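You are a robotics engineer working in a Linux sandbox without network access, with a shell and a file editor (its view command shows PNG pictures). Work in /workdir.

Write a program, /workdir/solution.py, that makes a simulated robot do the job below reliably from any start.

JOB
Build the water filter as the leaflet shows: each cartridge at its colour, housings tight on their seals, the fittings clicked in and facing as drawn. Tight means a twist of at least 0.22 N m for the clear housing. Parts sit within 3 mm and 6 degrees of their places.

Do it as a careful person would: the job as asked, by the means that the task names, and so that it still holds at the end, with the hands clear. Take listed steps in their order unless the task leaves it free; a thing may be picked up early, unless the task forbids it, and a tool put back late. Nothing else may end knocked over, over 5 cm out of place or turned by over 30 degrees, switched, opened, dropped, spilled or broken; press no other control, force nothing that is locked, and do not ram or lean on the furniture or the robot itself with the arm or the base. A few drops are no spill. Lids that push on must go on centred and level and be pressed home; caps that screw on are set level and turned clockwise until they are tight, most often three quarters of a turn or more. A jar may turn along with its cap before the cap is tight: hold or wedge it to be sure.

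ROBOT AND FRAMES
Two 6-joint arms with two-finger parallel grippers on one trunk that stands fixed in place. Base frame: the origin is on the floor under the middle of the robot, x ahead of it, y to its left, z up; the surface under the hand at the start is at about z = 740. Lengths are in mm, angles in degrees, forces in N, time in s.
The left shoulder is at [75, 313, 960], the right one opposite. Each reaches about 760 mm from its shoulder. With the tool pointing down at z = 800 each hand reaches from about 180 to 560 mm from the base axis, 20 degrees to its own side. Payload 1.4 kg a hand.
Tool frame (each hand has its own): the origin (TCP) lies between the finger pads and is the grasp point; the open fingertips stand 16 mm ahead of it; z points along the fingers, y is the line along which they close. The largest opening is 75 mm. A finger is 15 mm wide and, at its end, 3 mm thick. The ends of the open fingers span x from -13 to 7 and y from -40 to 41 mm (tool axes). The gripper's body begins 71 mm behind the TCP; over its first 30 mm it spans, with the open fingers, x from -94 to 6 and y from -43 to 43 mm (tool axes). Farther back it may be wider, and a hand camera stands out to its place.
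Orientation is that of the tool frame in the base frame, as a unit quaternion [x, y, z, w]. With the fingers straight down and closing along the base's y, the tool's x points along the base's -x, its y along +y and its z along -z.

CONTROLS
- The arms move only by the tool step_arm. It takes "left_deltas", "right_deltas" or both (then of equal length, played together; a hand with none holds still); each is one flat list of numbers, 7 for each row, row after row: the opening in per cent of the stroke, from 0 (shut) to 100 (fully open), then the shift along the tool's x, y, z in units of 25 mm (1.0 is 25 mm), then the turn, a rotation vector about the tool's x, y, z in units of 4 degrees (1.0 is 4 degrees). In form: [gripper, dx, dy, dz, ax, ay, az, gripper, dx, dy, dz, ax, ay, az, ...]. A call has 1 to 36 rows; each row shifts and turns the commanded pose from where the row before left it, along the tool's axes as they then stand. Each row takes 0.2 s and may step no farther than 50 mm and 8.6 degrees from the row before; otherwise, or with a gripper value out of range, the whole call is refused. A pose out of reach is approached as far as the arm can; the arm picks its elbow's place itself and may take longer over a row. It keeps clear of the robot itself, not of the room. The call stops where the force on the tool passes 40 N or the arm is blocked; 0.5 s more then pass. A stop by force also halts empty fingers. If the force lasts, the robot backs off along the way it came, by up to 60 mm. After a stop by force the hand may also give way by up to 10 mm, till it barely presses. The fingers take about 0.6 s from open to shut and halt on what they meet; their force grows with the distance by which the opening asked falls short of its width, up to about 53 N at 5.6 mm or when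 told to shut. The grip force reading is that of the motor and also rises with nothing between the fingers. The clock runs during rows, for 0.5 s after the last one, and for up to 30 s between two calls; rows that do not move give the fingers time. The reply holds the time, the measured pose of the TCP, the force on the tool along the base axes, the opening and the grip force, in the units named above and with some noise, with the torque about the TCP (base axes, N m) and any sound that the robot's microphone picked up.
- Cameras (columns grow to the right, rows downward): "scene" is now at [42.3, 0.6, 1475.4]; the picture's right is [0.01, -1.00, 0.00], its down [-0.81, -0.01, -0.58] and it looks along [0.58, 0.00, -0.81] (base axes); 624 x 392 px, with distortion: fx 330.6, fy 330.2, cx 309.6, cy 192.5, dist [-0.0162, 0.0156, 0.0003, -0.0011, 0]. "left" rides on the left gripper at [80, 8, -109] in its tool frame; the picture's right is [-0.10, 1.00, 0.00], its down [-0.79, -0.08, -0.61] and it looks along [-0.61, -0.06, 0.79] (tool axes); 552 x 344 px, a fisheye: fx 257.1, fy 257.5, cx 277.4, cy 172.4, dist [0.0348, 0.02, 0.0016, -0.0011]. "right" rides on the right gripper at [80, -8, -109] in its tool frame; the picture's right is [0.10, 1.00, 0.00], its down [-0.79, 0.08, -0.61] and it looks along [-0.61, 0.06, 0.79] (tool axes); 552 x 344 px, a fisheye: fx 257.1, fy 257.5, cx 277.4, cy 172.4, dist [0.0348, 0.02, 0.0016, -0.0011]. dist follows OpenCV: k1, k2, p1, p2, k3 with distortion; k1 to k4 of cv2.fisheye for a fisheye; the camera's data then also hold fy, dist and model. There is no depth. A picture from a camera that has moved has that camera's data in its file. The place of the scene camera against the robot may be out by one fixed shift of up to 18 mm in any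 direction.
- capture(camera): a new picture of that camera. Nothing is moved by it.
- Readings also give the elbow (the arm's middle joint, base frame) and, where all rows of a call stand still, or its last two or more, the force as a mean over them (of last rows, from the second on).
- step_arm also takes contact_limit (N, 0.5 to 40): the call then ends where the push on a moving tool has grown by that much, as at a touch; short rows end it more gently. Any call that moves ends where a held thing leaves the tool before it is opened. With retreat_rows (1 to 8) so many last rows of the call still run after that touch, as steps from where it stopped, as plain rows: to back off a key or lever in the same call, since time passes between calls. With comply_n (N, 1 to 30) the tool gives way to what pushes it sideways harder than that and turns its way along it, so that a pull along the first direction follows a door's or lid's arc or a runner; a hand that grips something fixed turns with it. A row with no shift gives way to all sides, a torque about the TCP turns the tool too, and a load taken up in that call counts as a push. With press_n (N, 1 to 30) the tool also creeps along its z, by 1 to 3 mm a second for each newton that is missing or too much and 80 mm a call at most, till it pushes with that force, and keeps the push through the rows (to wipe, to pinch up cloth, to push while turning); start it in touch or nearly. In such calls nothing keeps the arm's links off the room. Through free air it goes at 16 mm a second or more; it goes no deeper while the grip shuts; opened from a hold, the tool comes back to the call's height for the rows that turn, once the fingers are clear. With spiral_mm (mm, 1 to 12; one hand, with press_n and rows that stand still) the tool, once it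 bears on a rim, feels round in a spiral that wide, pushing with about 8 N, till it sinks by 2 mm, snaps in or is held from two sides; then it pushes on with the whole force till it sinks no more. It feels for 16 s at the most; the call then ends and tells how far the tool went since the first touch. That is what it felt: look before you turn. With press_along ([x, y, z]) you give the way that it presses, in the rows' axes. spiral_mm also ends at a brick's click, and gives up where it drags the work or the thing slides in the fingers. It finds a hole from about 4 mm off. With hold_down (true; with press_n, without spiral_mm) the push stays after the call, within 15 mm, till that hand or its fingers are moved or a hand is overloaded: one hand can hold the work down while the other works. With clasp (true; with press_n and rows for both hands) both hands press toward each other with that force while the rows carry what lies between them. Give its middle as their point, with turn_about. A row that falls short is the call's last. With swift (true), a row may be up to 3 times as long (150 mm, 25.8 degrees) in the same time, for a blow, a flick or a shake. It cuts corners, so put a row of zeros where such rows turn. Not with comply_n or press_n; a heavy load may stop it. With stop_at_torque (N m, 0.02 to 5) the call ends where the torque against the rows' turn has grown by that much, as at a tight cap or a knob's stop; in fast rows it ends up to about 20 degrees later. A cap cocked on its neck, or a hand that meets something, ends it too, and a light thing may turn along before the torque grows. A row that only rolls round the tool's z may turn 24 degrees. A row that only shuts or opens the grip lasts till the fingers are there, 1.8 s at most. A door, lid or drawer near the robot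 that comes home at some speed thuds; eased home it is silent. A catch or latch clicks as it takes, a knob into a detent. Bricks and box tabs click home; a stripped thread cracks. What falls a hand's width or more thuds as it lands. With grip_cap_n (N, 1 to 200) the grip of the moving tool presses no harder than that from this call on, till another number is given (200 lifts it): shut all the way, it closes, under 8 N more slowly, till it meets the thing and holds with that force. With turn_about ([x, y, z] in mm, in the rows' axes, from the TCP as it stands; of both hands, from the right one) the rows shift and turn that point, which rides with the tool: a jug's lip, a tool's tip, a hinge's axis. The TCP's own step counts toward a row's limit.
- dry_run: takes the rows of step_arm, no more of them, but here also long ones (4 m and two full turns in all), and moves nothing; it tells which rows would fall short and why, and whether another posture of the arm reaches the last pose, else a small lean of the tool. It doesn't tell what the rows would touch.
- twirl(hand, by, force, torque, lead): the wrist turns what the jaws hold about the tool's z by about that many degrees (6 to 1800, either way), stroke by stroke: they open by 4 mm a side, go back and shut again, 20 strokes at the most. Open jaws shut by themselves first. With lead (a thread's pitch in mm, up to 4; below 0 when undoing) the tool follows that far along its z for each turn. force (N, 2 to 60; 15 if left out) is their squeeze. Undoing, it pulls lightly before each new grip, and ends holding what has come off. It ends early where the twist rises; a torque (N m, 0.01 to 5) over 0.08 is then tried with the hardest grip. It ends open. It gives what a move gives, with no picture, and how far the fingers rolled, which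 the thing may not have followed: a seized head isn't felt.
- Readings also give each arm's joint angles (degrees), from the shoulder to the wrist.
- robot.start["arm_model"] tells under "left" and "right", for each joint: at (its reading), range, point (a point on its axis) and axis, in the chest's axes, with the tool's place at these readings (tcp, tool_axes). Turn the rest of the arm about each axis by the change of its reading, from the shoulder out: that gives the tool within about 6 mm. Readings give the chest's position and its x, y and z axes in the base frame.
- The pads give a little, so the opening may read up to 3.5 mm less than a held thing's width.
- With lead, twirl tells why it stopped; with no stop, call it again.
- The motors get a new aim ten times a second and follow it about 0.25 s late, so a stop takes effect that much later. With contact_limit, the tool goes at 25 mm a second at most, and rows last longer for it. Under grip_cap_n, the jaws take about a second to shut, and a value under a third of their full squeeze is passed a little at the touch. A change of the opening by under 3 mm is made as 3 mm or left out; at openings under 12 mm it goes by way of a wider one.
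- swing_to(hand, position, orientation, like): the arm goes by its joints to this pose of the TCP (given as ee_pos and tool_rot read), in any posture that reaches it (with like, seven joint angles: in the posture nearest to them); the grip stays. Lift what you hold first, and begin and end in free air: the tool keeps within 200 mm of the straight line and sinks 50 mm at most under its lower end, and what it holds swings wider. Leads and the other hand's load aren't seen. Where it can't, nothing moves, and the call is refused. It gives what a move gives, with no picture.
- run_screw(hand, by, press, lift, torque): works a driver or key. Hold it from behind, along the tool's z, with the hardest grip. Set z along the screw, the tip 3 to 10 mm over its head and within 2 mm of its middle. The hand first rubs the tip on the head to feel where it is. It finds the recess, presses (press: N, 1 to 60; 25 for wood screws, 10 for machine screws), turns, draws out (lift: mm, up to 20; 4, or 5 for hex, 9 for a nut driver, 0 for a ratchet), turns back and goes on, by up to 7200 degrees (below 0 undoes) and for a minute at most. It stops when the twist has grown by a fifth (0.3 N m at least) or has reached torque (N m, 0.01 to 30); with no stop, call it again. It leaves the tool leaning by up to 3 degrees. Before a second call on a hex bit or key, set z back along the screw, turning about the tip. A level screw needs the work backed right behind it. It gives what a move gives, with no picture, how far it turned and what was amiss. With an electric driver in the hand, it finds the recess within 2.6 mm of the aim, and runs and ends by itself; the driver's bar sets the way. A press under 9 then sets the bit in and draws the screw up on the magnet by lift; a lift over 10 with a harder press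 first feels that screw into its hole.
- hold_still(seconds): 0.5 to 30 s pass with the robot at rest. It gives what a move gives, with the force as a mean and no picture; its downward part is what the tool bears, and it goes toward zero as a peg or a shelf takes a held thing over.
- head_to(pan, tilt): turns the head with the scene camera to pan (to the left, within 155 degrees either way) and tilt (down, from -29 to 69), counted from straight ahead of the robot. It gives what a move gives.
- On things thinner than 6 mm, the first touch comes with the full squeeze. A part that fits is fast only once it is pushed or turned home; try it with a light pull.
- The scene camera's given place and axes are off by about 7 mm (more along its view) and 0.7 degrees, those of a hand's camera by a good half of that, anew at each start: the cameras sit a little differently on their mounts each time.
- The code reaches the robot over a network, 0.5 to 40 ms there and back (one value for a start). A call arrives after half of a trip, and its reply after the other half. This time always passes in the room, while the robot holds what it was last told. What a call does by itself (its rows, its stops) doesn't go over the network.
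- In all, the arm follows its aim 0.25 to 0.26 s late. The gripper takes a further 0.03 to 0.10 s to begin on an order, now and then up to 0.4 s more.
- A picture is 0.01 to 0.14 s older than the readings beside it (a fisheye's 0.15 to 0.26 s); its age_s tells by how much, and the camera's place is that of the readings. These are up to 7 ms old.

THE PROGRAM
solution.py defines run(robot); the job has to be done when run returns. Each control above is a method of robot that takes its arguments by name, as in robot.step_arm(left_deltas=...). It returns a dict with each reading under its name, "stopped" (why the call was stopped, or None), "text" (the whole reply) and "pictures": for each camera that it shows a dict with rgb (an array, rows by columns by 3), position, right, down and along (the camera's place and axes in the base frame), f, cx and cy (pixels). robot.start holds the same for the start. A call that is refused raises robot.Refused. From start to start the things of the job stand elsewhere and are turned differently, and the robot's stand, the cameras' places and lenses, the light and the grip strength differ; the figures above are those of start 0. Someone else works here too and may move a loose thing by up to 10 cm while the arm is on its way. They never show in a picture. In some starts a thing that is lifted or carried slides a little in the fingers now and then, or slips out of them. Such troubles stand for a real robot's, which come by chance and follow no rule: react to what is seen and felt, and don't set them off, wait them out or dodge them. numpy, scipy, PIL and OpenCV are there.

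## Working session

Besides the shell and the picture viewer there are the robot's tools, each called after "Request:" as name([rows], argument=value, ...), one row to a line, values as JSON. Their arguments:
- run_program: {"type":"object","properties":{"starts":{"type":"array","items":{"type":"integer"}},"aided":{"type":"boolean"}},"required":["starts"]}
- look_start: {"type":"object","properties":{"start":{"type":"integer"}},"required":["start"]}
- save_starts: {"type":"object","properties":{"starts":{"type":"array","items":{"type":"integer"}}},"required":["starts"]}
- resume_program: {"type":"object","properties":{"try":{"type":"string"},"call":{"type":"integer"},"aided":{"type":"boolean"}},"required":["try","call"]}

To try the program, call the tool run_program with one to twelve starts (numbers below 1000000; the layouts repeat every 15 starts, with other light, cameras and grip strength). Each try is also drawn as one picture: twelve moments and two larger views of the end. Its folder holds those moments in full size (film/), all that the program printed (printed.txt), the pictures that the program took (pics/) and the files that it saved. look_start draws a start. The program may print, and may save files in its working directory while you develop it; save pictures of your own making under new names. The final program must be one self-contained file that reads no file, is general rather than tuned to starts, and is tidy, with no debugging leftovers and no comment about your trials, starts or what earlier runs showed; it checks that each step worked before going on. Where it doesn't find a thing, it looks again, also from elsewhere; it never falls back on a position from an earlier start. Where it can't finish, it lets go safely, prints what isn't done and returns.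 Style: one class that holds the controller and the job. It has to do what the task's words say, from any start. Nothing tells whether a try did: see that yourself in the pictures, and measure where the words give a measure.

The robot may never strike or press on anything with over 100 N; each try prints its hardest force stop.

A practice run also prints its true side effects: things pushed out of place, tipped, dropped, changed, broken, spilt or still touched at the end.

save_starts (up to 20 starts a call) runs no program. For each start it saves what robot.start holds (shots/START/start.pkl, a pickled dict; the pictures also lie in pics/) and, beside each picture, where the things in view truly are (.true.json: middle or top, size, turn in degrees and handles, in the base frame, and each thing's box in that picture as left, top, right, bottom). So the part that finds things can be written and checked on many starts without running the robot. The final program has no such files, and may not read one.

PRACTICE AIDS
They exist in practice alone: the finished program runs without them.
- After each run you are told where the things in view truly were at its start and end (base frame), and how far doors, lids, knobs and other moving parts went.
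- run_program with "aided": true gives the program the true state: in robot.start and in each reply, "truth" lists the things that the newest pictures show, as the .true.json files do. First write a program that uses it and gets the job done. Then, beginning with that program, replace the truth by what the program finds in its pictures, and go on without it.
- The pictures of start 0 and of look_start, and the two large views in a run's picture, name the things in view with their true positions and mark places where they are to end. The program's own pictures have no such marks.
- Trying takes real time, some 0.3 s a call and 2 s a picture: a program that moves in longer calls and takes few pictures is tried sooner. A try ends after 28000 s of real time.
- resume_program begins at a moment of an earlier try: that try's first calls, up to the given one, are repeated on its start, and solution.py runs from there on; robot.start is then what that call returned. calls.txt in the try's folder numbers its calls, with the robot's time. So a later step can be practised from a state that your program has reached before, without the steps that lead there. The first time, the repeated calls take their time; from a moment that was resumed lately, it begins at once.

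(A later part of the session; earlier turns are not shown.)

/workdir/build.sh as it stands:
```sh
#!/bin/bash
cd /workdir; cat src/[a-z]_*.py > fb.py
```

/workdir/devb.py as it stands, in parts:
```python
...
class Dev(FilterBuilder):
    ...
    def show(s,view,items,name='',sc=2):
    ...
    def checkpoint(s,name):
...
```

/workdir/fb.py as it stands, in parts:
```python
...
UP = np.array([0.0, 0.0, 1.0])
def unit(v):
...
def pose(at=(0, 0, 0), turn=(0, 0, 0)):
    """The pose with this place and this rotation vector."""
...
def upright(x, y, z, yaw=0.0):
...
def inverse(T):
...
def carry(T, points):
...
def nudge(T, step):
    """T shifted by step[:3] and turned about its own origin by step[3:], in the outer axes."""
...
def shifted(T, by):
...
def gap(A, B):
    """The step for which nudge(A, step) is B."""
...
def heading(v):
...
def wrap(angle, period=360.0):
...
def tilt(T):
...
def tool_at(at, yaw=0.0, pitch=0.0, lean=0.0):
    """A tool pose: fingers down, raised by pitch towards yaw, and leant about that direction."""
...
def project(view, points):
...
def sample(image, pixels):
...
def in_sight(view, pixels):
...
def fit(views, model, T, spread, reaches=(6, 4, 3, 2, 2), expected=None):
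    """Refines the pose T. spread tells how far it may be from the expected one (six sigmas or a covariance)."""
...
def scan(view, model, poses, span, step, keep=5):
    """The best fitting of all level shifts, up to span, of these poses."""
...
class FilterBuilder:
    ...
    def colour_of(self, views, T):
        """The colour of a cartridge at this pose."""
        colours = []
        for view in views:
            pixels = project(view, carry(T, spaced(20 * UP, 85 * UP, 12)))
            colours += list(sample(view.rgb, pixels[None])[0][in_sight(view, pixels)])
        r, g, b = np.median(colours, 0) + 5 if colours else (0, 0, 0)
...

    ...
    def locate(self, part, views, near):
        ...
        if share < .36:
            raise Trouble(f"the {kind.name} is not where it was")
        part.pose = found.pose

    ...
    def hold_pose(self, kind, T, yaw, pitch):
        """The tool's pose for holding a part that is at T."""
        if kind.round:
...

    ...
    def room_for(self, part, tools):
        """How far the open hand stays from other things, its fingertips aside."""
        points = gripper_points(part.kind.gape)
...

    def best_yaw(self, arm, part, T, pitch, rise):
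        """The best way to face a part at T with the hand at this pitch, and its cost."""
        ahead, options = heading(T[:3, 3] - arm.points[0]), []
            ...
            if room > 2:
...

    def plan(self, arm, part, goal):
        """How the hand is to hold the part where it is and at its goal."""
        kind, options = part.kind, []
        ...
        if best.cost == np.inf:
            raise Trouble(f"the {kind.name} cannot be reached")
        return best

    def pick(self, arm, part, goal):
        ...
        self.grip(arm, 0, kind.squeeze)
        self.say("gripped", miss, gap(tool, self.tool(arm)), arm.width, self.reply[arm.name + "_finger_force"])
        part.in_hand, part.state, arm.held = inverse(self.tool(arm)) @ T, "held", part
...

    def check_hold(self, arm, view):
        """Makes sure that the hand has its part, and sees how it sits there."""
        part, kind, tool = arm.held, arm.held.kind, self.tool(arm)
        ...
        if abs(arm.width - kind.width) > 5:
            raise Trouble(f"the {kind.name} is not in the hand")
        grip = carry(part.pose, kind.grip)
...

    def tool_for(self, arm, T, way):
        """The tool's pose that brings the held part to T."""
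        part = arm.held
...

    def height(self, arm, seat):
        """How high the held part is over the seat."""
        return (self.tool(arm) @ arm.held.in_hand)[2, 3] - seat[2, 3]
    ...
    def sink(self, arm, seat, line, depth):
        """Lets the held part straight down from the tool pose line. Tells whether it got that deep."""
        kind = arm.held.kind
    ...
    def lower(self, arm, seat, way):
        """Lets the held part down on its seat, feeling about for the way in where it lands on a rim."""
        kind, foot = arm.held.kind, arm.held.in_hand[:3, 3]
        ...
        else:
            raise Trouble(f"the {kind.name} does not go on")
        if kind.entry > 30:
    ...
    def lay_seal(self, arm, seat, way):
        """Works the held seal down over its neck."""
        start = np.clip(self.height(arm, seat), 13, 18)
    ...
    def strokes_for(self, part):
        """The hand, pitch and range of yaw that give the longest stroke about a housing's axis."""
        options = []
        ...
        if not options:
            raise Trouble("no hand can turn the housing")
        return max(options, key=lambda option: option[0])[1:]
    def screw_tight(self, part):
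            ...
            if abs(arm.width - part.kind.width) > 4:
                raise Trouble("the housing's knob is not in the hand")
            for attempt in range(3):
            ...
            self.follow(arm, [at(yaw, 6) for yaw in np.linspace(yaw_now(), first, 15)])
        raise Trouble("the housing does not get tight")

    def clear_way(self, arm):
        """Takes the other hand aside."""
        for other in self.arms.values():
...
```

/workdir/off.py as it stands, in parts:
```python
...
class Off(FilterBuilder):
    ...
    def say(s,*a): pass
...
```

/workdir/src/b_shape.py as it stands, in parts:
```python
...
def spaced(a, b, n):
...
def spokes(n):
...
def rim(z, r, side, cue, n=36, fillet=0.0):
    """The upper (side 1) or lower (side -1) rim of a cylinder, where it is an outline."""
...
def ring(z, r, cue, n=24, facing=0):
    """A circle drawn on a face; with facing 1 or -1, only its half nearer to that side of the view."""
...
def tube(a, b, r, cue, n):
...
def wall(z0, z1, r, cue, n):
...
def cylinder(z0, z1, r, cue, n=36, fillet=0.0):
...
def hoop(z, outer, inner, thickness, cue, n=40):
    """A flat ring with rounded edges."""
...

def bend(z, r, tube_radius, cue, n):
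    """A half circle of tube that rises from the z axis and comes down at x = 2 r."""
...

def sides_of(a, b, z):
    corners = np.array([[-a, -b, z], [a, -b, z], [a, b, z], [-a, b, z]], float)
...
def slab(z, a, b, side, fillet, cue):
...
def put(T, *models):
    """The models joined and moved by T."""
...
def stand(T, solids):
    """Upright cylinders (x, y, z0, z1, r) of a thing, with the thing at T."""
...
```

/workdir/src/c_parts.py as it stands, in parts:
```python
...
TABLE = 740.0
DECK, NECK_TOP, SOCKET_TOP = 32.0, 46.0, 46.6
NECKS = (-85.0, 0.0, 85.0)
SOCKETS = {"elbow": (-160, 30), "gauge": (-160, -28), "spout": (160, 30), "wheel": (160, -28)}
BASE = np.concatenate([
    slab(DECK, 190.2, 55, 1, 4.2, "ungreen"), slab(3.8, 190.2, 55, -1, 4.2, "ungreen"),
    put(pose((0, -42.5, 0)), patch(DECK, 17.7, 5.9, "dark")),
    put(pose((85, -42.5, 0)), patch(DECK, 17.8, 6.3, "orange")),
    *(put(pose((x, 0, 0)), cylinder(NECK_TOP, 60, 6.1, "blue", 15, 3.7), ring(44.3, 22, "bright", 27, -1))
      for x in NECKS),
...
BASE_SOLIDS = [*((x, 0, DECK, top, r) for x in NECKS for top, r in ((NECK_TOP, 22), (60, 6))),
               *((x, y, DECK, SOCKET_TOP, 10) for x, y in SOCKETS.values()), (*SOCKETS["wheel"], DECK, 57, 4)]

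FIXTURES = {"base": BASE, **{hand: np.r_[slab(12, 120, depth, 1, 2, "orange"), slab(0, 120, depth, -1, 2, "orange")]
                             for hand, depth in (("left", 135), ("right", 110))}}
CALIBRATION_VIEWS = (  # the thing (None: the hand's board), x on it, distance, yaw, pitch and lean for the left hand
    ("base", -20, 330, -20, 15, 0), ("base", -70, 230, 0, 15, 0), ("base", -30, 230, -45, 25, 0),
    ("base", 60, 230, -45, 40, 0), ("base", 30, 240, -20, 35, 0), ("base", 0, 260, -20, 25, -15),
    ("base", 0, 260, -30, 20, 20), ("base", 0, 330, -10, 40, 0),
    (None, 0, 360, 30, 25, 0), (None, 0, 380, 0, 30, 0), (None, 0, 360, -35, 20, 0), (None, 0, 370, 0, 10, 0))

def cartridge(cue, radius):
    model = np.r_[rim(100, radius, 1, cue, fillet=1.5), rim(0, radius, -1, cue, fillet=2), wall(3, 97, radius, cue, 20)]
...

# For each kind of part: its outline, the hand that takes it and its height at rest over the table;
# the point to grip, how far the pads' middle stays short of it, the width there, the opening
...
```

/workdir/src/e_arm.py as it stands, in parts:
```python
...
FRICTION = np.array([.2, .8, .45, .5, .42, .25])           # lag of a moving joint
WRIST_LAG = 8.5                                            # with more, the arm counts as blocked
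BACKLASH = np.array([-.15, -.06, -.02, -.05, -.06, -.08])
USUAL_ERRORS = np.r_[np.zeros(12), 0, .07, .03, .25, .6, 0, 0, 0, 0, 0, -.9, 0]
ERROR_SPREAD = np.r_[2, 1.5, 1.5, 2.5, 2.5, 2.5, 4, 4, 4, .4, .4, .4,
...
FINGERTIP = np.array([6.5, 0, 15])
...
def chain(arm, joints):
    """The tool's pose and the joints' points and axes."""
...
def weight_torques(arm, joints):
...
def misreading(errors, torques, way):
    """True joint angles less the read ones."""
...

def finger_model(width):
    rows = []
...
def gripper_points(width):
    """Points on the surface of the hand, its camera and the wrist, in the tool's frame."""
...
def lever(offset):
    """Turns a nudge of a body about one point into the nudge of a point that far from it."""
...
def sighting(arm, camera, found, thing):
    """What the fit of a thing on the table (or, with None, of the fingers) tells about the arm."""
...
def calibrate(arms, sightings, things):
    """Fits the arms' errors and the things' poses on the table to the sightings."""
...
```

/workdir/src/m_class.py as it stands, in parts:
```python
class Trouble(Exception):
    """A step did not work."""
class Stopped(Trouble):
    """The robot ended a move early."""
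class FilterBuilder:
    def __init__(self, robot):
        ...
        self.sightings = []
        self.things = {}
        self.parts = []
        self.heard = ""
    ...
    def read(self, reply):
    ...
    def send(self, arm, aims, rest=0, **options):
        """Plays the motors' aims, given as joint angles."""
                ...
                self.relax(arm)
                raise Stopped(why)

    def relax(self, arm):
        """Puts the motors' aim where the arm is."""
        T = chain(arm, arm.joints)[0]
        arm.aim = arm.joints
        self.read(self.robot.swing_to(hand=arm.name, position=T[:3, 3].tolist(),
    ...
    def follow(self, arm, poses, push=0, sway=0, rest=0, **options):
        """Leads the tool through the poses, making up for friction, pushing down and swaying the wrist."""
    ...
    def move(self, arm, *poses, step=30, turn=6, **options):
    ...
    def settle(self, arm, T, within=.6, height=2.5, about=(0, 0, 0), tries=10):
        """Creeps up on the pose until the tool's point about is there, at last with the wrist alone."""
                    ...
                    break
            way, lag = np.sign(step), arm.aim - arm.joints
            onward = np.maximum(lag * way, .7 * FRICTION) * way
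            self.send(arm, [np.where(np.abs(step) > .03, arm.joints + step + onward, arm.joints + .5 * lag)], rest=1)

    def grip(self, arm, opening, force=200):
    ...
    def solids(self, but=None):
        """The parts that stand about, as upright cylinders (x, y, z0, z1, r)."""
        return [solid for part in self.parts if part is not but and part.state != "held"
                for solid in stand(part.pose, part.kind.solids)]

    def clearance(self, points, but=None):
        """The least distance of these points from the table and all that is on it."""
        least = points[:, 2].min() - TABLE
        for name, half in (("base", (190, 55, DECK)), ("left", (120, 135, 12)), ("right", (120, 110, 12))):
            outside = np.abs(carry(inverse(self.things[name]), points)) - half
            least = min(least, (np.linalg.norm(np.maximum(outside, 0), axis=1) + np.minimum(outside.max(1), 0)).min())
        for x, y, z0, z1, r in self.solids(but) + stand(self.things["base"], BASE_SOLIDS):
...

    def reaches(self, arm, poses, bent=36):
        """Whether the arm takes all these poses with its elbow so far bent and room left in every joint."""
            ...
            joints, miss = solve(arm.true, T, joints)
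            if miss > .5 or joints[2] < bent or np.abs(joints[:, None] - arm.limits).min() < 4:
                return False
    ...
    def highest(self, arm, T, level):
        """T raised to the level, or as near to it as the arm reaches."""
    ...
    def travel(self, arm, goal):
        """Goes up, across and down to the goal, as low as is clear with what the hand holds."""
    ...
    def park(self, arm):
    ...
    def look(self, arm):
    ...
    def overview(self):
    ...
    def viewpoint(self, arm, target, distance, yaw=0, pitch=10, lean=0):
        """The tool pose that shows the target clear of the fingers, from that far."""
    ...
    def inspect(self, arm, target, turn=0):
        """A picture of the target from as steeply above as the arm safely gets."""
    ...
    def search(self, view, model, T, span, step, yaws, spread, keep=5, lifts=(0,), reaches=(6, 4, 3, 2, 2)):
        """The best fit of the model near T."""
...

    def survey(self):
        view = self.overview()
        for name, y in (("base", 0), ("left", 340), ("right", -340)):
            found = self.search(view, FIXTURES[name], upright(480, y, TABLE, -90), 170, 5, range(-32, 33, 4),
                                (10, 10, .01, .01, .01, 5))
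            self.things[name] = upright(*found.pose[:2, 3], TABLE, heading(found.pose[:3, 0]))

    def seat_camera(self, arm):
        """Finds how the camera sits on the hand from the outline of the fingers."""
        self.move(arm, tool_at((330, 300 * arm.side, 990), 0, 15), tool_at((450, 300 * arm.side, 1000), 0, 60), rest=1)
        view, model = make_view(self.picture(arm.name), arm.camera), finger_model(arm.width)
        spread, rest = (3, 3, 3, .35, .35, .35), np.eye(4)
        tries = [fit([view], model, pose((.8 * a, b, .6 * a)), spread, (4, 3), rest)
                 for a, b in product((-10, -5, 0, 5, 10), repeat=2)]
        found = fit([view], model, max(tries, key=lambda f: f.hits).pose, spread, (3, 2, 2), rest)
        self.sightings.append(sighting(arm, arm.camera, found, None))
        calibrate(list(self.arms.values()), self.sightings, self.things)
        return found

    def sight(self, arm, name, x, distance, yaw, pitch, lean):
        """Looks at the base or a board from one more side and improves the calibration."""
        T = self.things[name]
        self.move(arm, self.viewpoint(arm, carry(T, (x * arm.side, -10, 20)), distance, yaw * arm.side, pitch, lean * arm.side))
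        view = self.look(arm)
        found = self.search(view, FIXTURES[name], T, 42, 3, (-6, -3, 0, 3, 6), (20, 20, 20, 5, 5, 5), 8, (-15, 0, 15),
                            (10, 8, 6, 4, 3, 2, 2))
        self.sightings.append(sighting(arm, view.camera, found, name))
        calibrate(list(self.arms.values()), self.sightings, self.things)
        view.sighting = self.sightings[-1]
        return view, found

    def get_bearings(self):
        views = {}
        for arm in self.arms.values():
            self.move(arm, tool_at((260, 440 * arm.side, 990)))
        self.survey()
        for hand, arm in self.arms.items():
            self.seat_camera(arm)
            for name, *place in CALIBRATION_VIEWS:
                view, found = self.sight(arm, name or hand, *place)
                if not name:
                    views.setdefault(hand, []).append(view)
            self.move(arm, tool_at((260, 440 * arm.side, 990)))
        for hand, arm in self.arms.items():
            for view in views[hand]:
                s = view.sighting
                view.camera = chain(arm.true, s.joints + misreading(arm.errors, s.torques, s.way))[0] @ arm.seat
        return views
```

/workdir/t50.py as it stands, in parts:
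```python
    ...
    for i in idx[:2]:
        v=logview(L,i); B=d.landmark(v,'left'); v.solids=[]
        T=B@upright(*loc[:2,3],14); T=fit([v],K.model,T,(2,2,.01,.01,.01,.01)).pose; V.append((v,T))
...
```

```bash
cd /workdir && cp -r src tmp/src_042 && python - <<'E'
import re
p='src/b_shape.py'; s=open(p).read()
a=s.index('def bend('); b=s.index('def sides_of')
s=s[:a]+'''def bend(z, r, tube_radius, cue):
    """An arc of straight tubes that rises from the z axis and comes down at x = 2 r."""
    a = np.radians(np.arange(180, -31, -30))
    corners = np.c_[r + r * np.cos(a), 0 * a, z + r * np.sin(a)]
    return np.concatenate([tube(p, q, tube_radius, cue, 3) for p, q in zip(corners, corners[1:])])


'''+s[b:]
open(p,'w').write(s)
p='src/c_parts.py'; s=open(p).read()
a=s.index('# For each kind of part')
s=s[:a]+'''def stem(cue):
    return np.r_[wall(1, 10, 4.8, cue, 3), rim(.6, 4.8, -1, cue, 14)]


# For each kind of part: its outline, and that of the stem which shows only in the hand; the hand
# that takes it and its height at rest over the table; the point to grip, how far the pads' middle
# stays short of it, the width there, the opening beforehand and the force; the hand's pitches in
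# the order of preference; the height over its seat at which it begins to go on, the step for
# feeling about there and the pushes that ease it on; its bulk as upright cylinders.
ACROSS, FRONT = pose(turn=(0, -90, 0)), pose(turn=(90, 0, 0))
USUAL = dict(round=True, clicks=False, stem=BASE[:0], droop=0, depth=3, squeeze=200, weight=0, entry=12.6, hop=2,
             pushes=(2, 4))
KINDS = {name: Record(**{**USUAL, "name": name, **facts}) for name, facts in {
    "seal": dict(
        model=hoop(2, 27.9, 22.7, 4, "red"),
        hand="left", rest=20, grip=(0, 0, 2), depth=9, width=56, gape=72, squeeze=6, pitches=(30, 20, 40, 50),
        entry=14, solids=[(0, 0, 0, 4, 28)]),
    "white cartridge": cartridge("any", 19),
    "black cartridge": cartridge("dark", 18.6),
    "orange cartridge": cartridge("red", 18.8),
    "housing": dict(
        model=np.r_[rim(0, 27.2, -1, "blue", 48), wall(2, 9, 27.2, "blue", 3), wall(16, 105, 26, "any", 16),
                    ring(110.7, 26.4, "blue", 48, -1), rim(114, 26.4, 1, "blue", 48),
                    wall(119, 131, 16.4, "blue", 4), rim(132, 16.4, 1, "blue", 30), ring(132.8, 16, "any", 30, -1)],
        hand="right", rest=12, grip=(0, 0, 84), depth=4, width=52, gape=68, weight=1, pitches=(40, 45, 35, 50, 55),
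        entry=104, hop=5, solids=[(0, 0, 0, 116, 27.5), (0, 0, 116, 134, 17)]),
    "spout": dict(
        model=np.r_[rim(14.5, 9.1, -1, "any", 20), wall(16, 42, 9.1, "any", 8), ring(45, 9.1, "any", 20, -1),
                    wall(52, 112, 4.3, "any", 16), bend(114.3, 28, 4.3, "any")],
        stem=stem("any"), round=False, clicks=True, droop=2.6,
        hand="right", rest=14, grip=(28, 0, 110), width=65, gape=75, pitches=(20, 25, 30, 35),
        solids=[(0, 0, 0, 50, 9.5), (0, 0, 50, 125, 4), (12, 0, 122, 144, 9), (29, 0, 135, 148, 10),
                (46, 0, 122, 144, 9), (56, 0, 98, 125, 5)]),
    "elbow": dict(
        model=np.r_[rim(41.5, 9, 1, "any", 24), ring(41.5, 9, "any", 24, -1), wall(16, 40, 9, "any", 8),
                    rim(14.6, 9, -1, "any", 24),
                    put(pose((0, 0, 34.4)) @ ACROSS, wall(11, 21, 8, "any", 4), cylinder(22.5, 26, 5.7, "blue", 16))],
        stem=stem("any"), round=False, clicks=True,
        hand="left", rest=14, grip=(-8.5, 0, 35), width=34, gape=50, pitches=(20, 30, 40),
        solids=[(0, 0, 0, 44, 9), (-17, 0, 26, 43, 9)]),
    "gauge": dict(
        model=np.r_[wall(15, 23, 8.3, "orange", 3), rim(14, 8.3, -1, "orange", 20),
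                    put(pose((0, 0, 46)) @ FRONT, rim(-8.5, 19.5, -1, "dark"), wall(-7, 7, 19.5, "dark", 4),
                        ring(8.8, 18.3, "bright", 36), ring(9.3, 1.7, "dark", 6))],
        stem=stem("orange"), round=False, clicks=True,
        hand="left", rest=14, grip=(0, 0, 46), width=39, gape=56, pitches=(30, 20, 40),
        solids=[(0, 0, 0, 66, 10), (-11, 0, 30, 62, 10), (11, 0, 30, 62, 10)]),
    "wheel": dict(
        model=np.r_[rim(0, 10.5, -1, "blue", 24), wall(1, 12, 10.5, "blue", 3), rim(14, 16.2, -1, "blue"),
                    wall(15, 24, 16.2, "blue", 3), rim(25, 15.4, 1, "any"), ring(25, 15.4, "any", 36, -1)],
        clicks=True, hand="right", rest=12, grip=(0, 0, 19), depth=7, width=33, gape=54, pitches=(20, 30, 40),
        entry=11, pushes=(2, 4, 7, 10, 13, 16), solids=[(0, 0, 0, 25, 17)]),
}.items()}
KNOB = Record(**{**vars(KINDS["housing"]), "grip": (0, 0, 128), "depth": 9, "width": 33, "gape": 56})

STEPS = [  # the leaflet's steps: what goes where on the base
    *(("seal", (x, 0, DECK)) for x in NECKS[::-1]),
    *((colour + " cartridge", (x, 0, NECK_TOP)) for colour, x in zip(("orange", "black", "white"), NECKS[::-1])),
    *(("housing", (x, 0, 42)) for x in NECKS),
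    *((name, (*SOCKETS[name], z)) for name, z in (("spout", 34), ("elbow", 34), ("wheel", 46), ("gauge", 34)))]
THREAD_DEPTH, THREAD_TURN, TIGHT_TORQUE = 6.0, 730.0, .35
HOPS = [(0, 0), (1, 0), (-1, 0), (0, 1), (0, -1), (2, 0), (-2, 0), (1, 1), (-1, -1), (1, -1), (-1, 1)]
TRIES = 6
'''
s=s.replace('''FIXTURES = {"base": BASE, **{hand: np.r_[slab(12, 120, depth, 1, 2, "orange"), slab(0, 120, depth, -1, 2, "orange")]
                             for hand, depth in (("left", 135), ("right", 110))}}
''','''# The base and each hand's board of parts: half their length and width, and their height.
SIZES = {"base": (190, 55, DECK), "left": (120, 135, 12), "right": (120, 110, 12)}
FIXTURES = {name: BASE if name == "base" else np.r_[slab(z, a, b, 1, 2, "orange"), slab(0, a, b, -1, 2, "orange")]
            for name, (a, b, z) in SIZES.items()}
''')
open(p,'w').write(s)
p='src/e_arm.py'; s=open(p).read()
s=s.replace('''WRIST_LAG = 8.5                                            # with more, the arm counts as blocked
''','''WRIST_LAG = 8.5                                            # with more, the arm counts as blocked
FLEX = .25                                                 # by how much a newton makes the tool read too low
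''')
s=s.replace('''def finger_model(''','''def meets_trunk(arm, joints):
    """Whether the arm is folded so far that the hand's camera comes too near the trunk."""
    x, y, z = carry(chain(arm, joints - arm.errors[:6])[0], (85, 0, -122)) - arm.points[0]
    return x < 129 if z < -25 else np.hypot(x, y) < 95


def finger_model(''')
open(p,'w').write(s)

p='src/m_class.py'; s=open(p).read()
s=s.replace('''        self.things = {}
''','''        self.things = {name: upright(480, y, TABLE, -90) for name, y in (("base", 0), ("left", 340), ("right", -340))}
        self.surveyed = {}
''')
s=s.replace('''                raise Stopped(why)

''','''                raise Stopped(why)
        if np.abs(arm.aim - arm.joints).max() > 16:
            self.relax(arm)
            raise Stopped(f"the {arm.name} arm does not follow")

''',1)
s=s.replace('''            way, lag = np.sign(step), arm.aim - arm.joints
            onward = np.maximum(lag * way, .7 * FRICTION) * way
''','''            step, way, lag = np.clip(step, -2, 2), np.sign(step), arm.aim - arm.joints
            onward = np.clip(lag * way, .7 * FRICTION, FRICTION + 1.5) * way
''')
s=s.replace('''if part is not but and part.state != "held"
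''','''if part is not but and part.state in ("loose", "set")
''')
s=s.replace('''        for name, half in (("base", (190, 55, DECK)), ("left", (120, 135, 12)), ("right", (120, 110, 12))):
            outside = np.abs(carry(inverse(self.things[name]), points)) - half
''','''        for name, size in SIZES.items():
            outside = np.abs(carry(inverse(self.things[name]), points)) - size
''')
s=s.replace('''    def reaches(self''','''    def ground(self, point):
        """The fixture under this point (None for the bare table) and the height of its top."""
        for name, size in SIZES.items():
            if np.all(np.abs(carry(inverse(self.things[name]), point))[:2] < size[:2]):
                return name, TABLE + size[2]
        return None, TABLE

    def reaches(self''')
s=s.replace('''joints[2] < bent or np.abs(joints[:, None] - arm.limits).min() < 4:''','''joints[2] < bent or np.abs(joints[:, None] - arm.limits).min() < 4 or meets_trunk(arm, joints):''')
a=s.index('    def survey('); b=s.index('    def seat_camera')
s=s[:a]+'''    def survey(self):
        """Finds the base and the boards with the scene camera, and follows any that has been moved since."""
        missing = dict(SIZES)
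        for head in (None, (0, 45), (20, 55), (-20, 55)):
            if head:
                self.read(self.robot.head_to(pan=head[0], tilt=head[1]))
            view = self.overview()
            for name in list(missing):
                before = self.surveyed.get(name, self.things[name])
                found = self.search(view, FIXTURES[name], before, 170, 5, range(-32, 33, 4), (10, 10, .01, .01, .01, 5))
                self.say("survey", name, found.share, gap(before, found.pose))
                if found.share < .3:
                    continue
                del missing[name]
                if name not in self.surveyed or np.abs(gap(before, found.pose) * (1, 1, 0, 0, 0, 2)).max() > 10:
                    self.surveyed[name] = upright(*found.pose[:2, 3], TABLE, heading(found.pose[:3, 0]))
                    self.shift_fixture(name, self.surveyed[name] @ inverse(before))
            if not missing:
                return
        if len(self.surveyed) < len(SIZES):
            raise Trouble("the base and both boards are not all in sight")

    def shift_fixture(self, name, change):
        for part in self.parts:
            if self.ground(part.pose[:3, 3])[0] == name:
                part.pose = change @ part.pose
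        self.things[name] = change @ self.things[name]

'''+s[b:]
a=s.index('    def sight(')
s=s[:a]+'''    def sight(self, arm, name, x, distance, yaw, pitch, lean):
        """Looks at the base or a board from one more side and improves the calibration."""
        T = self.things[name]
        target = carry(T, (x * arm.side, -10, 20))
        self.move(arm, self.viewpoint(arm, target, distance, yaw * arm.side, pitch, lean * arm.side))
        view = self.look(arm)
        view.joints, view.way = arm.joints, arm.way
        found = self.search(view, FIXTURES[name], T, 42, 3, (-6, -3, 0, 3, 6), (20, 20, 20, 5, 5, 5), 8, (-15, 0, 15),
                            (10, 8, 6, 4, 3, 2, 2))
        self.say("sight", name, found.share, found.count)
        if found.share > .35:
            self.sightings.append(sighting(arm, view.camera, found, name))
            calibrate(list(self.arms.values()), self.sightings, self.things)
        return view

    def get_bearings(self):
        """Calibrates both arms against the base and the boards, and finds the parts."""
        self.sightings, views = [], {}
        for arm in self.arms.values():
            self.move(arm, tool_at((260, 440 * arm.side, 990)))
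        self.survey()
        for hand, arm in self.arms.items():
            self.seat_camera(arm)
            views[hand] = [self.sight(arm, name or hand, *place) for name, *place in CALIBRATION_VIEWS][-4:]
            self.move(arm, tool_at((260, 440 * arm.side, 990)))
        self.say("misfits", np.round([s.misfit for s in self.sightings], 1))
        for hand, arm in self.arms.items():
            if sum(s.arm is arm and s.misfit < 8 for s in self.sightings) < 8:
                raise Trouble(f"the {hand} hand's pictures do not agree")
            for view in views[hand]:
                joints = view.joints + misreading(arm.errors, weight_torques(arm, view.joints), view.way)
                view.camera = chain(arm.true, joints)[0] @ arm.seat
        self.take_stock(views)
'''
s=s.replace('''        calibrate(list(self.arms.values()), self.sightings, self.things)
        return found

    def sight''','''        calibrate(list(self.arms.values()), self.sightings, self.things)

    def sight''')
open(p,'w').write(s)
E
cat > src/n_job.py <<'E'

    def colour_of(self, views, T):
        """The colour of a cartridge at this pose."""
        colours = []
        for view in views:
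            pixels = project(view, carry(T, spaced(20 * UP, 85 * UP, 12)))
            colours += list(sample(view.rgb, pixels[None])[0][in_sight(view, pixels)])
        r, g, b = np.median(colours, 0) + 5 if colours else (0, 0, 0)
        return "orange" if r > 1.9 * g else "black" if g < 55 else "white"

    def find(self, kind, views, around, span, heights, yaws):
        """The best seen part of this kind that stands near that pose and is not known yet, or None."""
        poses = [upright(*around[:2, 3], TABLE + z, heading(around[:3, 0]) + yaw) @ pose(turn=(0, kind.droop, 0))
                 for z in heights for yaw in ((0,) if kind.round else yaws)]
        guesses = [T for view in views[1::2] for T in scan(view, kind.model, poses, span, 2.5, 6 + 2 * len(poses))]
        spread = (4, 4, 2, .5, .5, .01 if kind.round else 8)
        known = [part.pose for part in self.parts if part.kind is kind and part.state != "lost"]
        for found in sorted((fit(views, kind.model, T, spread, (4, 3, 2, 2)) for T in guesses), key=lambda f: -f.hits):
            if found.share < .4 or found.count < 40 or any(np.linalg.norm(gap(found.pose, T)[:2]) < 15 for T in known):
                continue
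            if "cartridge" not in kind.name or self.colour_of(views, found.pose) in kind.name:
                self.say("found", kind.name, found.share, found.count, gap(around, found.pose))
                return found.pose
        return None

    def take_stock(self, views):
        """Finds each step's part on its board; one that does not show there counts as lost."""
        self.parts = []
        for name, _ in STEPS:
            kind = KINDS[name]
            board = self.things[kind.hand]
            T = self.find(kind, views[kind.hand], board, 170, [kind.rest], (-15, 0, 15))
            self.parts.append(Record(kind=kind, pose=board if T is None else T, state="lost" if T is None else "loose"))

    def seek(self, arm, part):
        """Looks for a lost part where it last was, then on its board, on the base and between them."""
        kind, board, base = part.kind, self.things[arm.name], self.things["base"]
        heights = sorted({0, 12, kind.rest, *(place[2] for name, place in STEPS if name == kind.name)})
        for spot in (part.pose, board, base, nudge(board, gap(board, base) / 2)):
            around = upright(*spot[:2, 3], TABLE + 20, heading(board[:3, 0]))
            views = [self.inspect(arm, around[:3, 3], turn) for turn in (-20, 20)]
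            for view in views:
                view.solids = self.solids()
            T = self.find(kind, views, around, 150, heights, (-30, -15, 0, 15, 30))
            if T is not None:
                part.pose, part.state = T, "loose"
                return
        raise Trouble(f"the {kind.name} is not to be found standing anywhere")

    def landmark(self, view, name, held=None):
        """The pose of the base or a board as this picture shows it; if too little shows, the pose known so far."""
        T, model = self.things[name], FIXTURES[name]
        view.solids = self.solids() + (stand(held.pose, held.kind.solids) if held else [])
        if name == "base":
            model = np.concatenate([model, *(put(inverse(T) @ part.pose, part.kind.model) for part in self.parts
                                             if part.state == "set" and "cartridge" in part.kind.name)])
        play = lever(T[:3, 3] - view.camera[:3, 3]) * (2.5, 2.5, 2, .4, .4, .4)
        found = fit([view], model, T, play @ play.T + np.diag([2, 2, 0, 0, 0, .3]), (8, 6, 4, 3, 2, 2))
        self.say("landmark", name, found.share, found.count, gap(T, found.pose))
        view.drawn = (model, found.pose)
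        if found.count > 60 and found.share < .3:
            raise Trouble(f"the {name if name == 'base' else name + ' board'} is not where it was")
        return found.pose if found.count > 15 and found.share > .35 else T

    def locate(self, part, views):
        """Refines a standing part's pose from these pictures, as the last one sees it."""
        kind, view = part.kind, views[-1]
        view.landmark = self.landmark(view, self.ground(part.pose[:3, 3])[0] or kind.hand)
        change = view.landmark @ inverse(views[0].landmark)
        part.pose, views[0].camera = change @ part.pose, change @ views[0].camera
        spread = (3, 3, 1.5, .5, .5, .01 if kind.round else 4)
        view.solids = self.solids(part)
        guess = self.search(view, kind.model, part.pose, 9, 1.5, (0,), spread, 3).pose
        found = fit(views, kind.model, guess, spread, (3, 2, 2), part.pose)
        share = fit([view], kind.model, found.pose, spread, (2, 2)).share
        self.say("locate", kind.name, share, gap(part.pose, found.pose))
        self.show(view, [(kind.model, found.pose), view.drawn], "locate")
        if share < .36:
            part.state = "lost"
            raise Trouble(f"the {kind.name} is not where it was")
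        part.pose = found.pose

    def check_hold(self, arm, view):
        """Makes sure that the hand has its part, and sees how it sits there."""
        part, kind, tool = arm.held, arm.held.kind, self.tool(arm)
        part.pose = tool @ part.in_hand
        if not self.holds(arm):
            raise Trouble(f"the {kind.name} is not in the hand")
        if arm.width < kind.width - 6:    # a squashed seal
            return
        model = np.r_[kind.model, kind.stem]
        about_grip = lever(part.pose[:3, 3] - carry(part.pose, kind.grip))
        play = about_grip @ np.kron(np.eye(2), tool[:3, :3]) * (1.5, .6, 1.5, .7, 1.5, .7)
        found = fit([view], model, part.pose, play @ play.T, (4, 3, 2, 2))
        ahead = unit(tool[:3, 2] * (1, 1, 0))
        ways = np.c_[np.r_[-UP, 0, 0, 0], np.r_[ahead, 0, 0, 0], about_grip[:, 3:] @ np.c_[tool[:3, 1], ahead]]
        slid = found
        for slides in (product(range(0, 25, 3), (-3, 0, 3), range(-10, 11, 5), (0,)),
                       product((0,), (0,), (0,), (-9, -6, -3, 3, 6, 9))):
            tries = [fit([view], model, nudge(slid.pose, ways @ by), play @ play.T, (3, 2)) for by in slides]
            slid = max(slid, *tries, key=lambda f: f.hits)
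        if slid.hits > 1.25 * found.hits + 4:
            self.say("slid", found.share, slid.share)
            play = np.c_[play, ways * (8, 1, 5, 4)]
            found = fit([view], model, slid.pose, play @ play.T, (3, 2, 2, 2), part.pose)
        self.say("in hand", found.share, found.count, gap(part.pose, found.pose), arm.width)
        self.show(view, [(model, found.pose)], "held")
        part.pose, part.in_hand = found.pose, inverse(tool) @ found.pose

    def check_set(self, arm, part, place):
        """Looks at the part on its place. Returns its pose and its seat."""
        kind, view = part.kind, self.look(arm)
        base = self.landmark(view, "base")
        seat = base @ place
        view.solids = self.solids(part)
        lies, spread = [seat], (1.5, 1.5, 2, 1, 1, .01 if kind.round else 3)
        if kind.name == "seal":
            view.solids += stand(base, BASE_SOLIDS)
            lies += [seat @ upright(0, 0, 0, yaw) @ pose(at, (0, angle, 0)) for yaw in range(0, 360, 45)
                     for at, angle in (((0, 0, 6), 13), ((3, 0, 8), 18), ((3, 0, 14), 0))]
            spread = (1.5, 1.5, 1, 2, 2, .01)
        elif kind.name == "housing":
            lies += [shifted(seat, z * UP) for z in (-THREAD_DEPTH, THREAD_DEPTH)]
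        found = max((fit([view], kind.model, T, spread, (4, 3, 2, 2)) for T in lies), key=lambda f: f.hits * f.share)
        self.say("stands", found.share, found.count, gap(seat, found.pose))
        self.show(view, [(kind.model, found.pose), view.drawn], "after")
        if found.share < .3:
            part.state = "lost"
            raise Trouble(f"the {kind.name} is not on its place")
        return found.pose, seat

    # ------------------------------------------------------------ taking

    def holds(self, arm):
        kind = arm.held.kind
        return (23 if kind.name == "seal" else kind.width - 6) < arm.width < kind.width + 5

    def hold_pose(self, kind, T, yaw, pitch):
        """The tool's pose for holding a part that is at T."""
        if kind.round:
            return tool_at(carry(T, kind.grip), yaw, pitch) @ pose((0, 0, -kind.depth))
        return T @ tool_at(kind.grip, 90, pitch) @ pose((0, 0, -kind.depth))

    def backed_off(self, tool, by=50):
        return shifted(tool @ pose((0, 0, -by)), .2 * by * UP)

    def room_for(self, part, gape, tools):
        """How far the open hand stays from other things, its fingertips aside."""
        points = gripper_points(gape)
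        return min(self.clearance(carry(tool, points[points[:, 2] < -11]), part) for tool in tools)

    def best_yaw(self, arm, part, T, pitch, rise):
        """The best way to face a part at T with the hand at this pitch, and its cost."""
        ahead, options = heading(T[:3, 3] - arm.points[0]), []
        for turn in range(-56, 57, 8) if part.kind.round else (0,):
            tool = self.hold_pose(part.kind, T, ahead + turn, pitch)
            poses = [self.backed_off(tool), self.backed_off(tool, 25), tool, shifted(tool, rise * UP)]
            room = self.room_for(part, part.kind.gape, poses)
            if room > 2:
                options.append((abs(turn) / 10 + max(0, 15 - room) ** 2 / 8, ahead + turn, poses))
        for bent, extra in ((58, 0), (50, 3), (38, 8)):
            for cost, yaw, poses in sorted(options, key=lambda option: option[0]):
                if self.reaches(arm, poses, bent):
                    return cost + extra, yaw
        return np.inf, None

    def plan(self, arm, part, goal):
        """How the hand is to hold the part where it is and at its goal."""
        kind, options = part.kind, []
        for i, pitch in enumerate(kind.pitches):
            there, yaw_there = self.best_yaw(arm, part, goal, pitch, kind.entry + 18)
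            here, yaw_here = self.best_yaw(arm, part, part.pose, pitch, 40) if there < np.inf else (np.inf, 0)
            options.append(Record(cost=here + there + i, pitch=pitch, pick=yaw_here, put=yaw_there))
        best = min(options, key=lambda option: option.cost)
        if best.cost == np.inf:
            raise Trouble(f"the {kind.name} cannot be reached")
        return best

    def grasp(self, arm, part, goal):
        """Closes the hand on the part, in a way that suits its goal too."""
        kind = part.kind
        arm.opening = kind.gape
        views = [self.inspect(arm, carry(part.pose, (0, 0, kind.solids[0][3] / 2)))]
        self.locate(part, views)
        way = part.way = self.plan(arm, part, goal)
        self.say("plan", kind.name, way)
        self.travel(arm, self.backed_off(self.hold_pose(kind, part.pose, way.pick, way.pitch)))
        self.locate(part, views + [self.look(arm)])
        T = part.pose @ pose((0, 0, 7)) @ pose(turn=(0, -kind.droop, 0)) @ pose((0, 0, -7))
        T = upright(*T[:3, 3], heading(T[:3, 0]))
        tool = self.hold_pose(kind, T, way.pick, way.pitch)
        tool = shifted(tool, max(0, self.ground(T[:3, 3])[1] - carry(tool, FINGERTIP)[2]) * UP)
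        self.move(arm, self.backed_off(tool, 10), step=12)
        self.move(arm, tool, step=5)
        miss = self.settle(arm, tool, .7)
        if miss > 4:
            raise Trouble(f"the hand does not get to the {kind.name}")
        self.grip(arm, 0, kind.squeeze)
        self.say("gripped", miss, gap(tool, self.tool(arm)), arm.width, self.reply[arm.name + "_finger_force"])
        part.origin, part.in_hand, part.state, arm.held = T, inverse(self.tool(arm)) @ T, "held", part
        part.in_hand[1, 3] -= carry(part.in_hand, kind.grip)[1]
        self.send(arm, [arm.joints])
        if not self.holds(arm):
            raise Trouble(f"the hand has missed the {kind.name}")

    def lift(self, arm):
        self.move(arm, shifted(self.tool(arm), 32 * UP), step=4)
        self.check_hold(arm, self.look(arm))

    # ------------------------------------------------------------ putting

    def tool_for(self, arm, T):
        """The tool's pose that brings the held part to T."""
        part = arm.held
        tool = T @ inverse(part.in_hand)
        if part.kind.round:
            tool = T @ upright(0, 0, 0, wrap(part.way.put + 90 - heading(tool[:3, 1]))) @ inverse(part.in_hand)
        return tool

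    def height(self, arm, seat):
        """How high the held part is over the seat."""
        return (self.tool(arm) @ arm.held.in_hand)[2, 3] - seat[2, 3]

    def aim_at(self, arm, place):
        """Looks at the held part and the base. Returns the part's seat as seen from here."""
        view = self.look(arm)
        self.check_hold(arm, view)
        base = self.landmark(view, "base", arm.held)
        self.show(view, [view.drawn, (arm.held.kind.model, arm.held.pose)], "hover")
        return base @ place

    def bring(self, arm, place):
        """Carries the held part to just over its place. Returns its seat."""
        kind, seat = arm.held.kind, self.things["base"] @ place
        self.travel(arm, self.tool_for(arm, shifted(seat, (kind.entry + 26) * UP)))
        if kind.name == "seal":
            self.move(arm, self.tool_for(arm, shifted(seat, 21 * UP)), step=4, rest=3)
        else:
            self.check_hold(arm, self.look(arm))
            self.move(arm, self.tool_for(arm, shifted(seat, (kind.entry + 10) * UP)), step=6)
        return self.aim_at(arm, place)

    def sink(self, arm, line, depth):
        """Lets the held part straight down from the tool pose line. Tells whether it got that deep."""
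        for down in (*np.arange(6, depth, 4), depth + 2):
            self.move(arm, shifted(line, -down * UP), step=1.3, rest=1)
            if self.tool(arm)[2, 3] > line[2, 3] - down + 3.5:
                break
        for push in (0, *arm.held.kind.pushes):
            if push:
                self.follow(arm, [self.tool(arm)], push=push, rest=2)
            short = depth - (line[2, 3] - self.tool(arm)[2, 3]) + FLEX * push
            self.say("  sink", push, short, gap(line, self.tool(arm))[:2], self.F(arm), self.tr(arm.held.kind.name))
            if short < 3:
                return np.linalg.norm(gap(line, self.tool(arm))[:2]) < 8
        return False

    def lower(self, arm, seat, place):
        """Lets the held part down on its seat, feeling about for the way in where it lands on a rim."""
        kind = arm.held.kind
        axes = upright(0, 0, 0, heading(self.tool(arm)[:3, 2]))
        for hop in HOPS:
            line = self.tool_for(arm, shifted(seat, carry(axes, (*np.multiply(hop, kind.hop), kind.entry + 3))))
            self.move(arm, line, step=4)
            miss = self.settle(arm, line, .25 * kind.hop, 2, arm.held.in_hand[:3, 3])
            self.say("over", hop, miss, self.height(arm, seat) - kind.entry, self.tr(kind.name))
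            if self.sink(arm, line, min(kind.entry, 14) + 3):
                break
            self.send(arm, [arm.joints])
            self.move(arm, shifted(self.tool(arm), (kind.entry + 7 - self.height(arm, seat)) * UP), step=3)
            seat = self.aim_at(arm, place)
        else:
            raise Trouble(f"the {kind.name} does not go on")
        if kind.entry > 30:
            line = self.tool_for(arm, shifted(seat, 12 * UP))
            self.move(arm, line, step=6)
            self.settle(arm, line, .8, 3, arm.held.in_hand[:3, 3], 5)
            self.sink(arm, line, 12)
        self.follow(arm, [self.tool(arm)], push=3, rest=2)
        self.say("seated", self.height(arm, seat), self.F(arm), self.tr(kind.name))
        if self.height(arm, seat) > 7:
            raise Trouble(f"the {kind.name} does not go all the way down")

    def lay_seal(self, arm, seat):
        """Works the held seal down over its neck."""
        start = np.clip(self.height(arm, seat), 13, 18)
        self.settle(arm, self.tool_for(arm, shifted(seat, start * UP)), .6, 2.5, arm.held.in_hand[:3, 3], 5)
        self.say("over", gap(seat, self.tool(arm) @ arm.held.in_hand), self.tr("seal"))
        path = [self.tool_for(arm, shifted(seat, z * UP)) for z in np.linspace(start, 4.5, 19)]
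        lowest = seat[2, 3] - 2.5 - carry(path[-1], FINGERTIP)[2]
        path += [shifted(path[-1], z * UP) for z in np.arange(-.7, max(lowest, -3), -.7)]
        self.follow(arm, path, sway=.55)
        self.move(arm, shifted(path[-1], -.5 * UP), rest=1)

    def ease_seal(self, arm, part, T, seat):
        """Draws the edge of a seal that rests on its neck outwards, then presses both its sides down."""
        circle = carry(T, 25.2 * spokes(72) + 4 * UP)
        spot = circle[np.argmin(np.linalg.norm((circle - seat[:3, 3])[:, :2], axis=1) - .3 * circle[:, 2])]
        outward = unit((spot - seat[:3, 3]) * (1, 1, 0))
        if np.linalg.norm(gap(seat, T)[:2]) > 1.2 or tilt(T) > 15:
            self.stroke(arm, part.way, 0, spot - outward, -3 * UP, 7 * outward - 5 * UP)
        self.stroke(arm, part.way, 47, carry(seat, 12 * UP), -11 * UP)
        arm.opening = part.kind.gape
        self.move(arm, self.backed_off(self.hold_pose(part.kind, seat, part.way.put, part.way.pitch)), step=10, rest=2)

    def stroke(self, arm, way, opening, spot, *shifts):
        """Sets the fingertips, so far open, down on the spot and leads them to these shifts from it."""
        tool = tool_at(spot, way.put, way.pitch) @ pose(-FINGERTIP)
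        self.grip(arm, opening)
        self.move(arm, shifted(tool, 25 * UP), step=12)
        self.move(arm, shifted(tool, 4 * UP), step=5)
        self.settle(arm, shifted(tool, 4 * UP), .7, 2, FINGERTIP)
        self.move(arm, *(shifted(tool, by) for by in shifts), step=1.2, rest=1)
        self.say("stroked", self.tr("seal"), self.F(arm))
        self.move(arm, shifted(self.tool(arm), 25 * UP), step=8)

    def click_home(self, arm):
        """Pushes the held fitting down harder and harder. Tells whether it was heard to click."""
        tool = self.tool(arm)
        for force in range(8, 37, 4):
            if "snap" in self.heard:
                break
            self.follow(arm, [tool], push=force, rest=2)
            self.say("push", force, gap(tool, self.tool(arm)), self.F(arm), self.tr(arm.held.kind.name), self.heard)
        self.send(arm, [arm.joints], rest=1)
        return "snap" in self.heard

    def let_go(self, arm, T, state):
        part = arm.held
        self.grip(arm, part.kind.gape)
        part.pose, part.state, arm.held = T, state, None
        self.move(arm, self.backed_off(self.tool(arm)), step=12)

    # ------------------------------------------------------------ screwing

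    def strokes_for(self, part):
        """The hand, pitch and range of yaw that give the longest stroke about a housing's axis."""
        options = []
        for arm, pitch in product(self.arms.values(), (30, 37, 44, 51)):
            ahead, run = heading(part.pose[:3, 3] - arm.points[0]), []
            for yaw in ahead + np.arange(-50, 51, 10):
                tool = self.hold_pose(KNOB, part.pose, yaw, pitch)
                poses = [tool, self.backed_off(tool, 30)]
                run = run + [yaw] if self.reaches(arm, poses, 55) and self.room_for(part, KNOB.gape, poses) > 9 else []
                if len(run) > 3:
                    options.append((len(run) - pitch / 20 + (arm.name == "right"), arm, pitch, run[-1], run[0]))
        if not options:
            raise Trouble("no hand can turn the housing")
        return max(options, key=lambda option: option[0])[1:]

    def twist(self, arm, poses):
        """Turns the held knob through these poses. Tells whether the twist ended it."""
        try:
            self.follow(arm, poses, push=3, rest=1, stop_at_torque=TIGHT_TORQUE)
        except Stopped as why:
            if "torque" not in str(why):
                raise
            return True
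        return False

    def screw_tight(self, part):
        """Turns the housing clockwise by its knob until it is tight twice running. Returns the hand that did it."""
        arm, pitch, first, last = self.strokes_for(part)
        self.say("strokes", arm.name, pitch, first, last)
        self.clear_way(arm)
        arm.opening = KNOB.gape

        def at(yaw, lift=0):
            return shifted(self.hold_pose(KNOB, part.pose, yaw, pitch), lift * UP)

        def yaw_now():
            return first + wrap(heading(self.tool(arm)[:3, 1]) - 90 - first)

        self.locate(part, [self.inspect(arm, carry(part.pose, 90 * UP))])
        self.travel(arm, self.backed_off(at(first), 30))
        top, turned, tight = part.pose[2, 3], 0, 0
        while tight < 2:
            if turned > 2 * THREAD_TURN:
                raise Trouble("the housing does not get tight")
            self.move(arm, at(first), step=5)
            miss = self.settle(arm, at(first), 1.2, 2)
            self.grip(arm, 0)
            self.say("regrip", miss, gap(at(first), self.tool(arm)), arm.width, self.tr("housing"))
            if abs(arm.width - KNOB.width) > 4:
                raise Trouble("the housing's knob is not in the hand")
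            while tight < 2 and yaw_now() > last + 10:
                begin = yaw_now()
                stopped = self.twist(arm, [at(yaw) for yaw in np.arange(begin - 4, min(last, begin - 17), -4)])
                tight = stopped + (stopped and tight > 0 and begin - yaw_now() < 8)
                turned += max(begin - yaw_now(), 20 * (not stopped))
                self.say("stroke", begin - yaw_now(), turned, tight, self.tr("housing"), self.M(arm), self.heard)
                if not stopped:
                    break
            part.pose[2, 3] = top - THREAD_DEPTH * min(turned / THREAD_TURN, 1)
            self.send(arm, [arm.joints])
            self.grip(arm, KNOB.gape)
            if tight < 2:
                self.follow(arm, [at(yaw, 6) for yaw in np.linspace(yaw_now(), first, 15)])
        self.move(arm, self.backed_off(self.tool(arm)), step=12)
        return arm

    # ------------------------------------------------------------ the job

    def clear_way(self, arm):
        """Takes the other hand aside."""
        for other in self.arms.values():
            if other is not arm and self.tool(other)[1, 3] * other.side < 400:
                self.park(other)

    def put_on(self, arm, part, place):
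        """Takes the part from wherever it is to its place and leaves it there."""
        kind, goal = part.kind, self.things["base"] @ place
        self.clear_way(arm)
        if part.state == "lost":
            self.seek(arm, part)
        in_socket = kind.clicks and part.state == "loose" and np.linalg.norm(gap(part.pose, goal)[:3]) < 5
        if part.state == "loose":
            self.grasp(arm, part, goal)
            if not in_socket:
                self.lift(arm)
        if kind.name == "seal":
            self.lay_seal(arm, self.bring(arm, place))
        elif not in_socket:
            self.lower(arm, self.bring(arm, place), place)
        if kind.clicks and not self.click_home(arm):
            self.let_go(arm, goal, "loose")
            raise Trouble(f"the {kind.name} does not click")
        self.let_go(arm, goal, "set")

    def install(self, part, place):
        """Does what is left of one step of the leaflet, and checks it."""
        kind, arm = part.kind, self.arms[part.kind.hand]
        if part.state == "set":
            self.clear_way(arm)
            self.travel(arm, self.backed_off(self.hold_pose(kind, part.pose, part.way.put, part.way.pitch)))
        else:
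            self.put_on(arm, part, place)
        T, seat = self.check_set(arm, part, place)
        if kind.name == "seal":
            for _ in range(3):
                if T[2, 3] - seat[2, 3] > 3.5 or tilt(T) > 8:
                    self.ease_seal(arm, part, T, seat)
                    T, seat = self.check_set(arm, part, place)
        elif kind.name == "housing" and self.screw:
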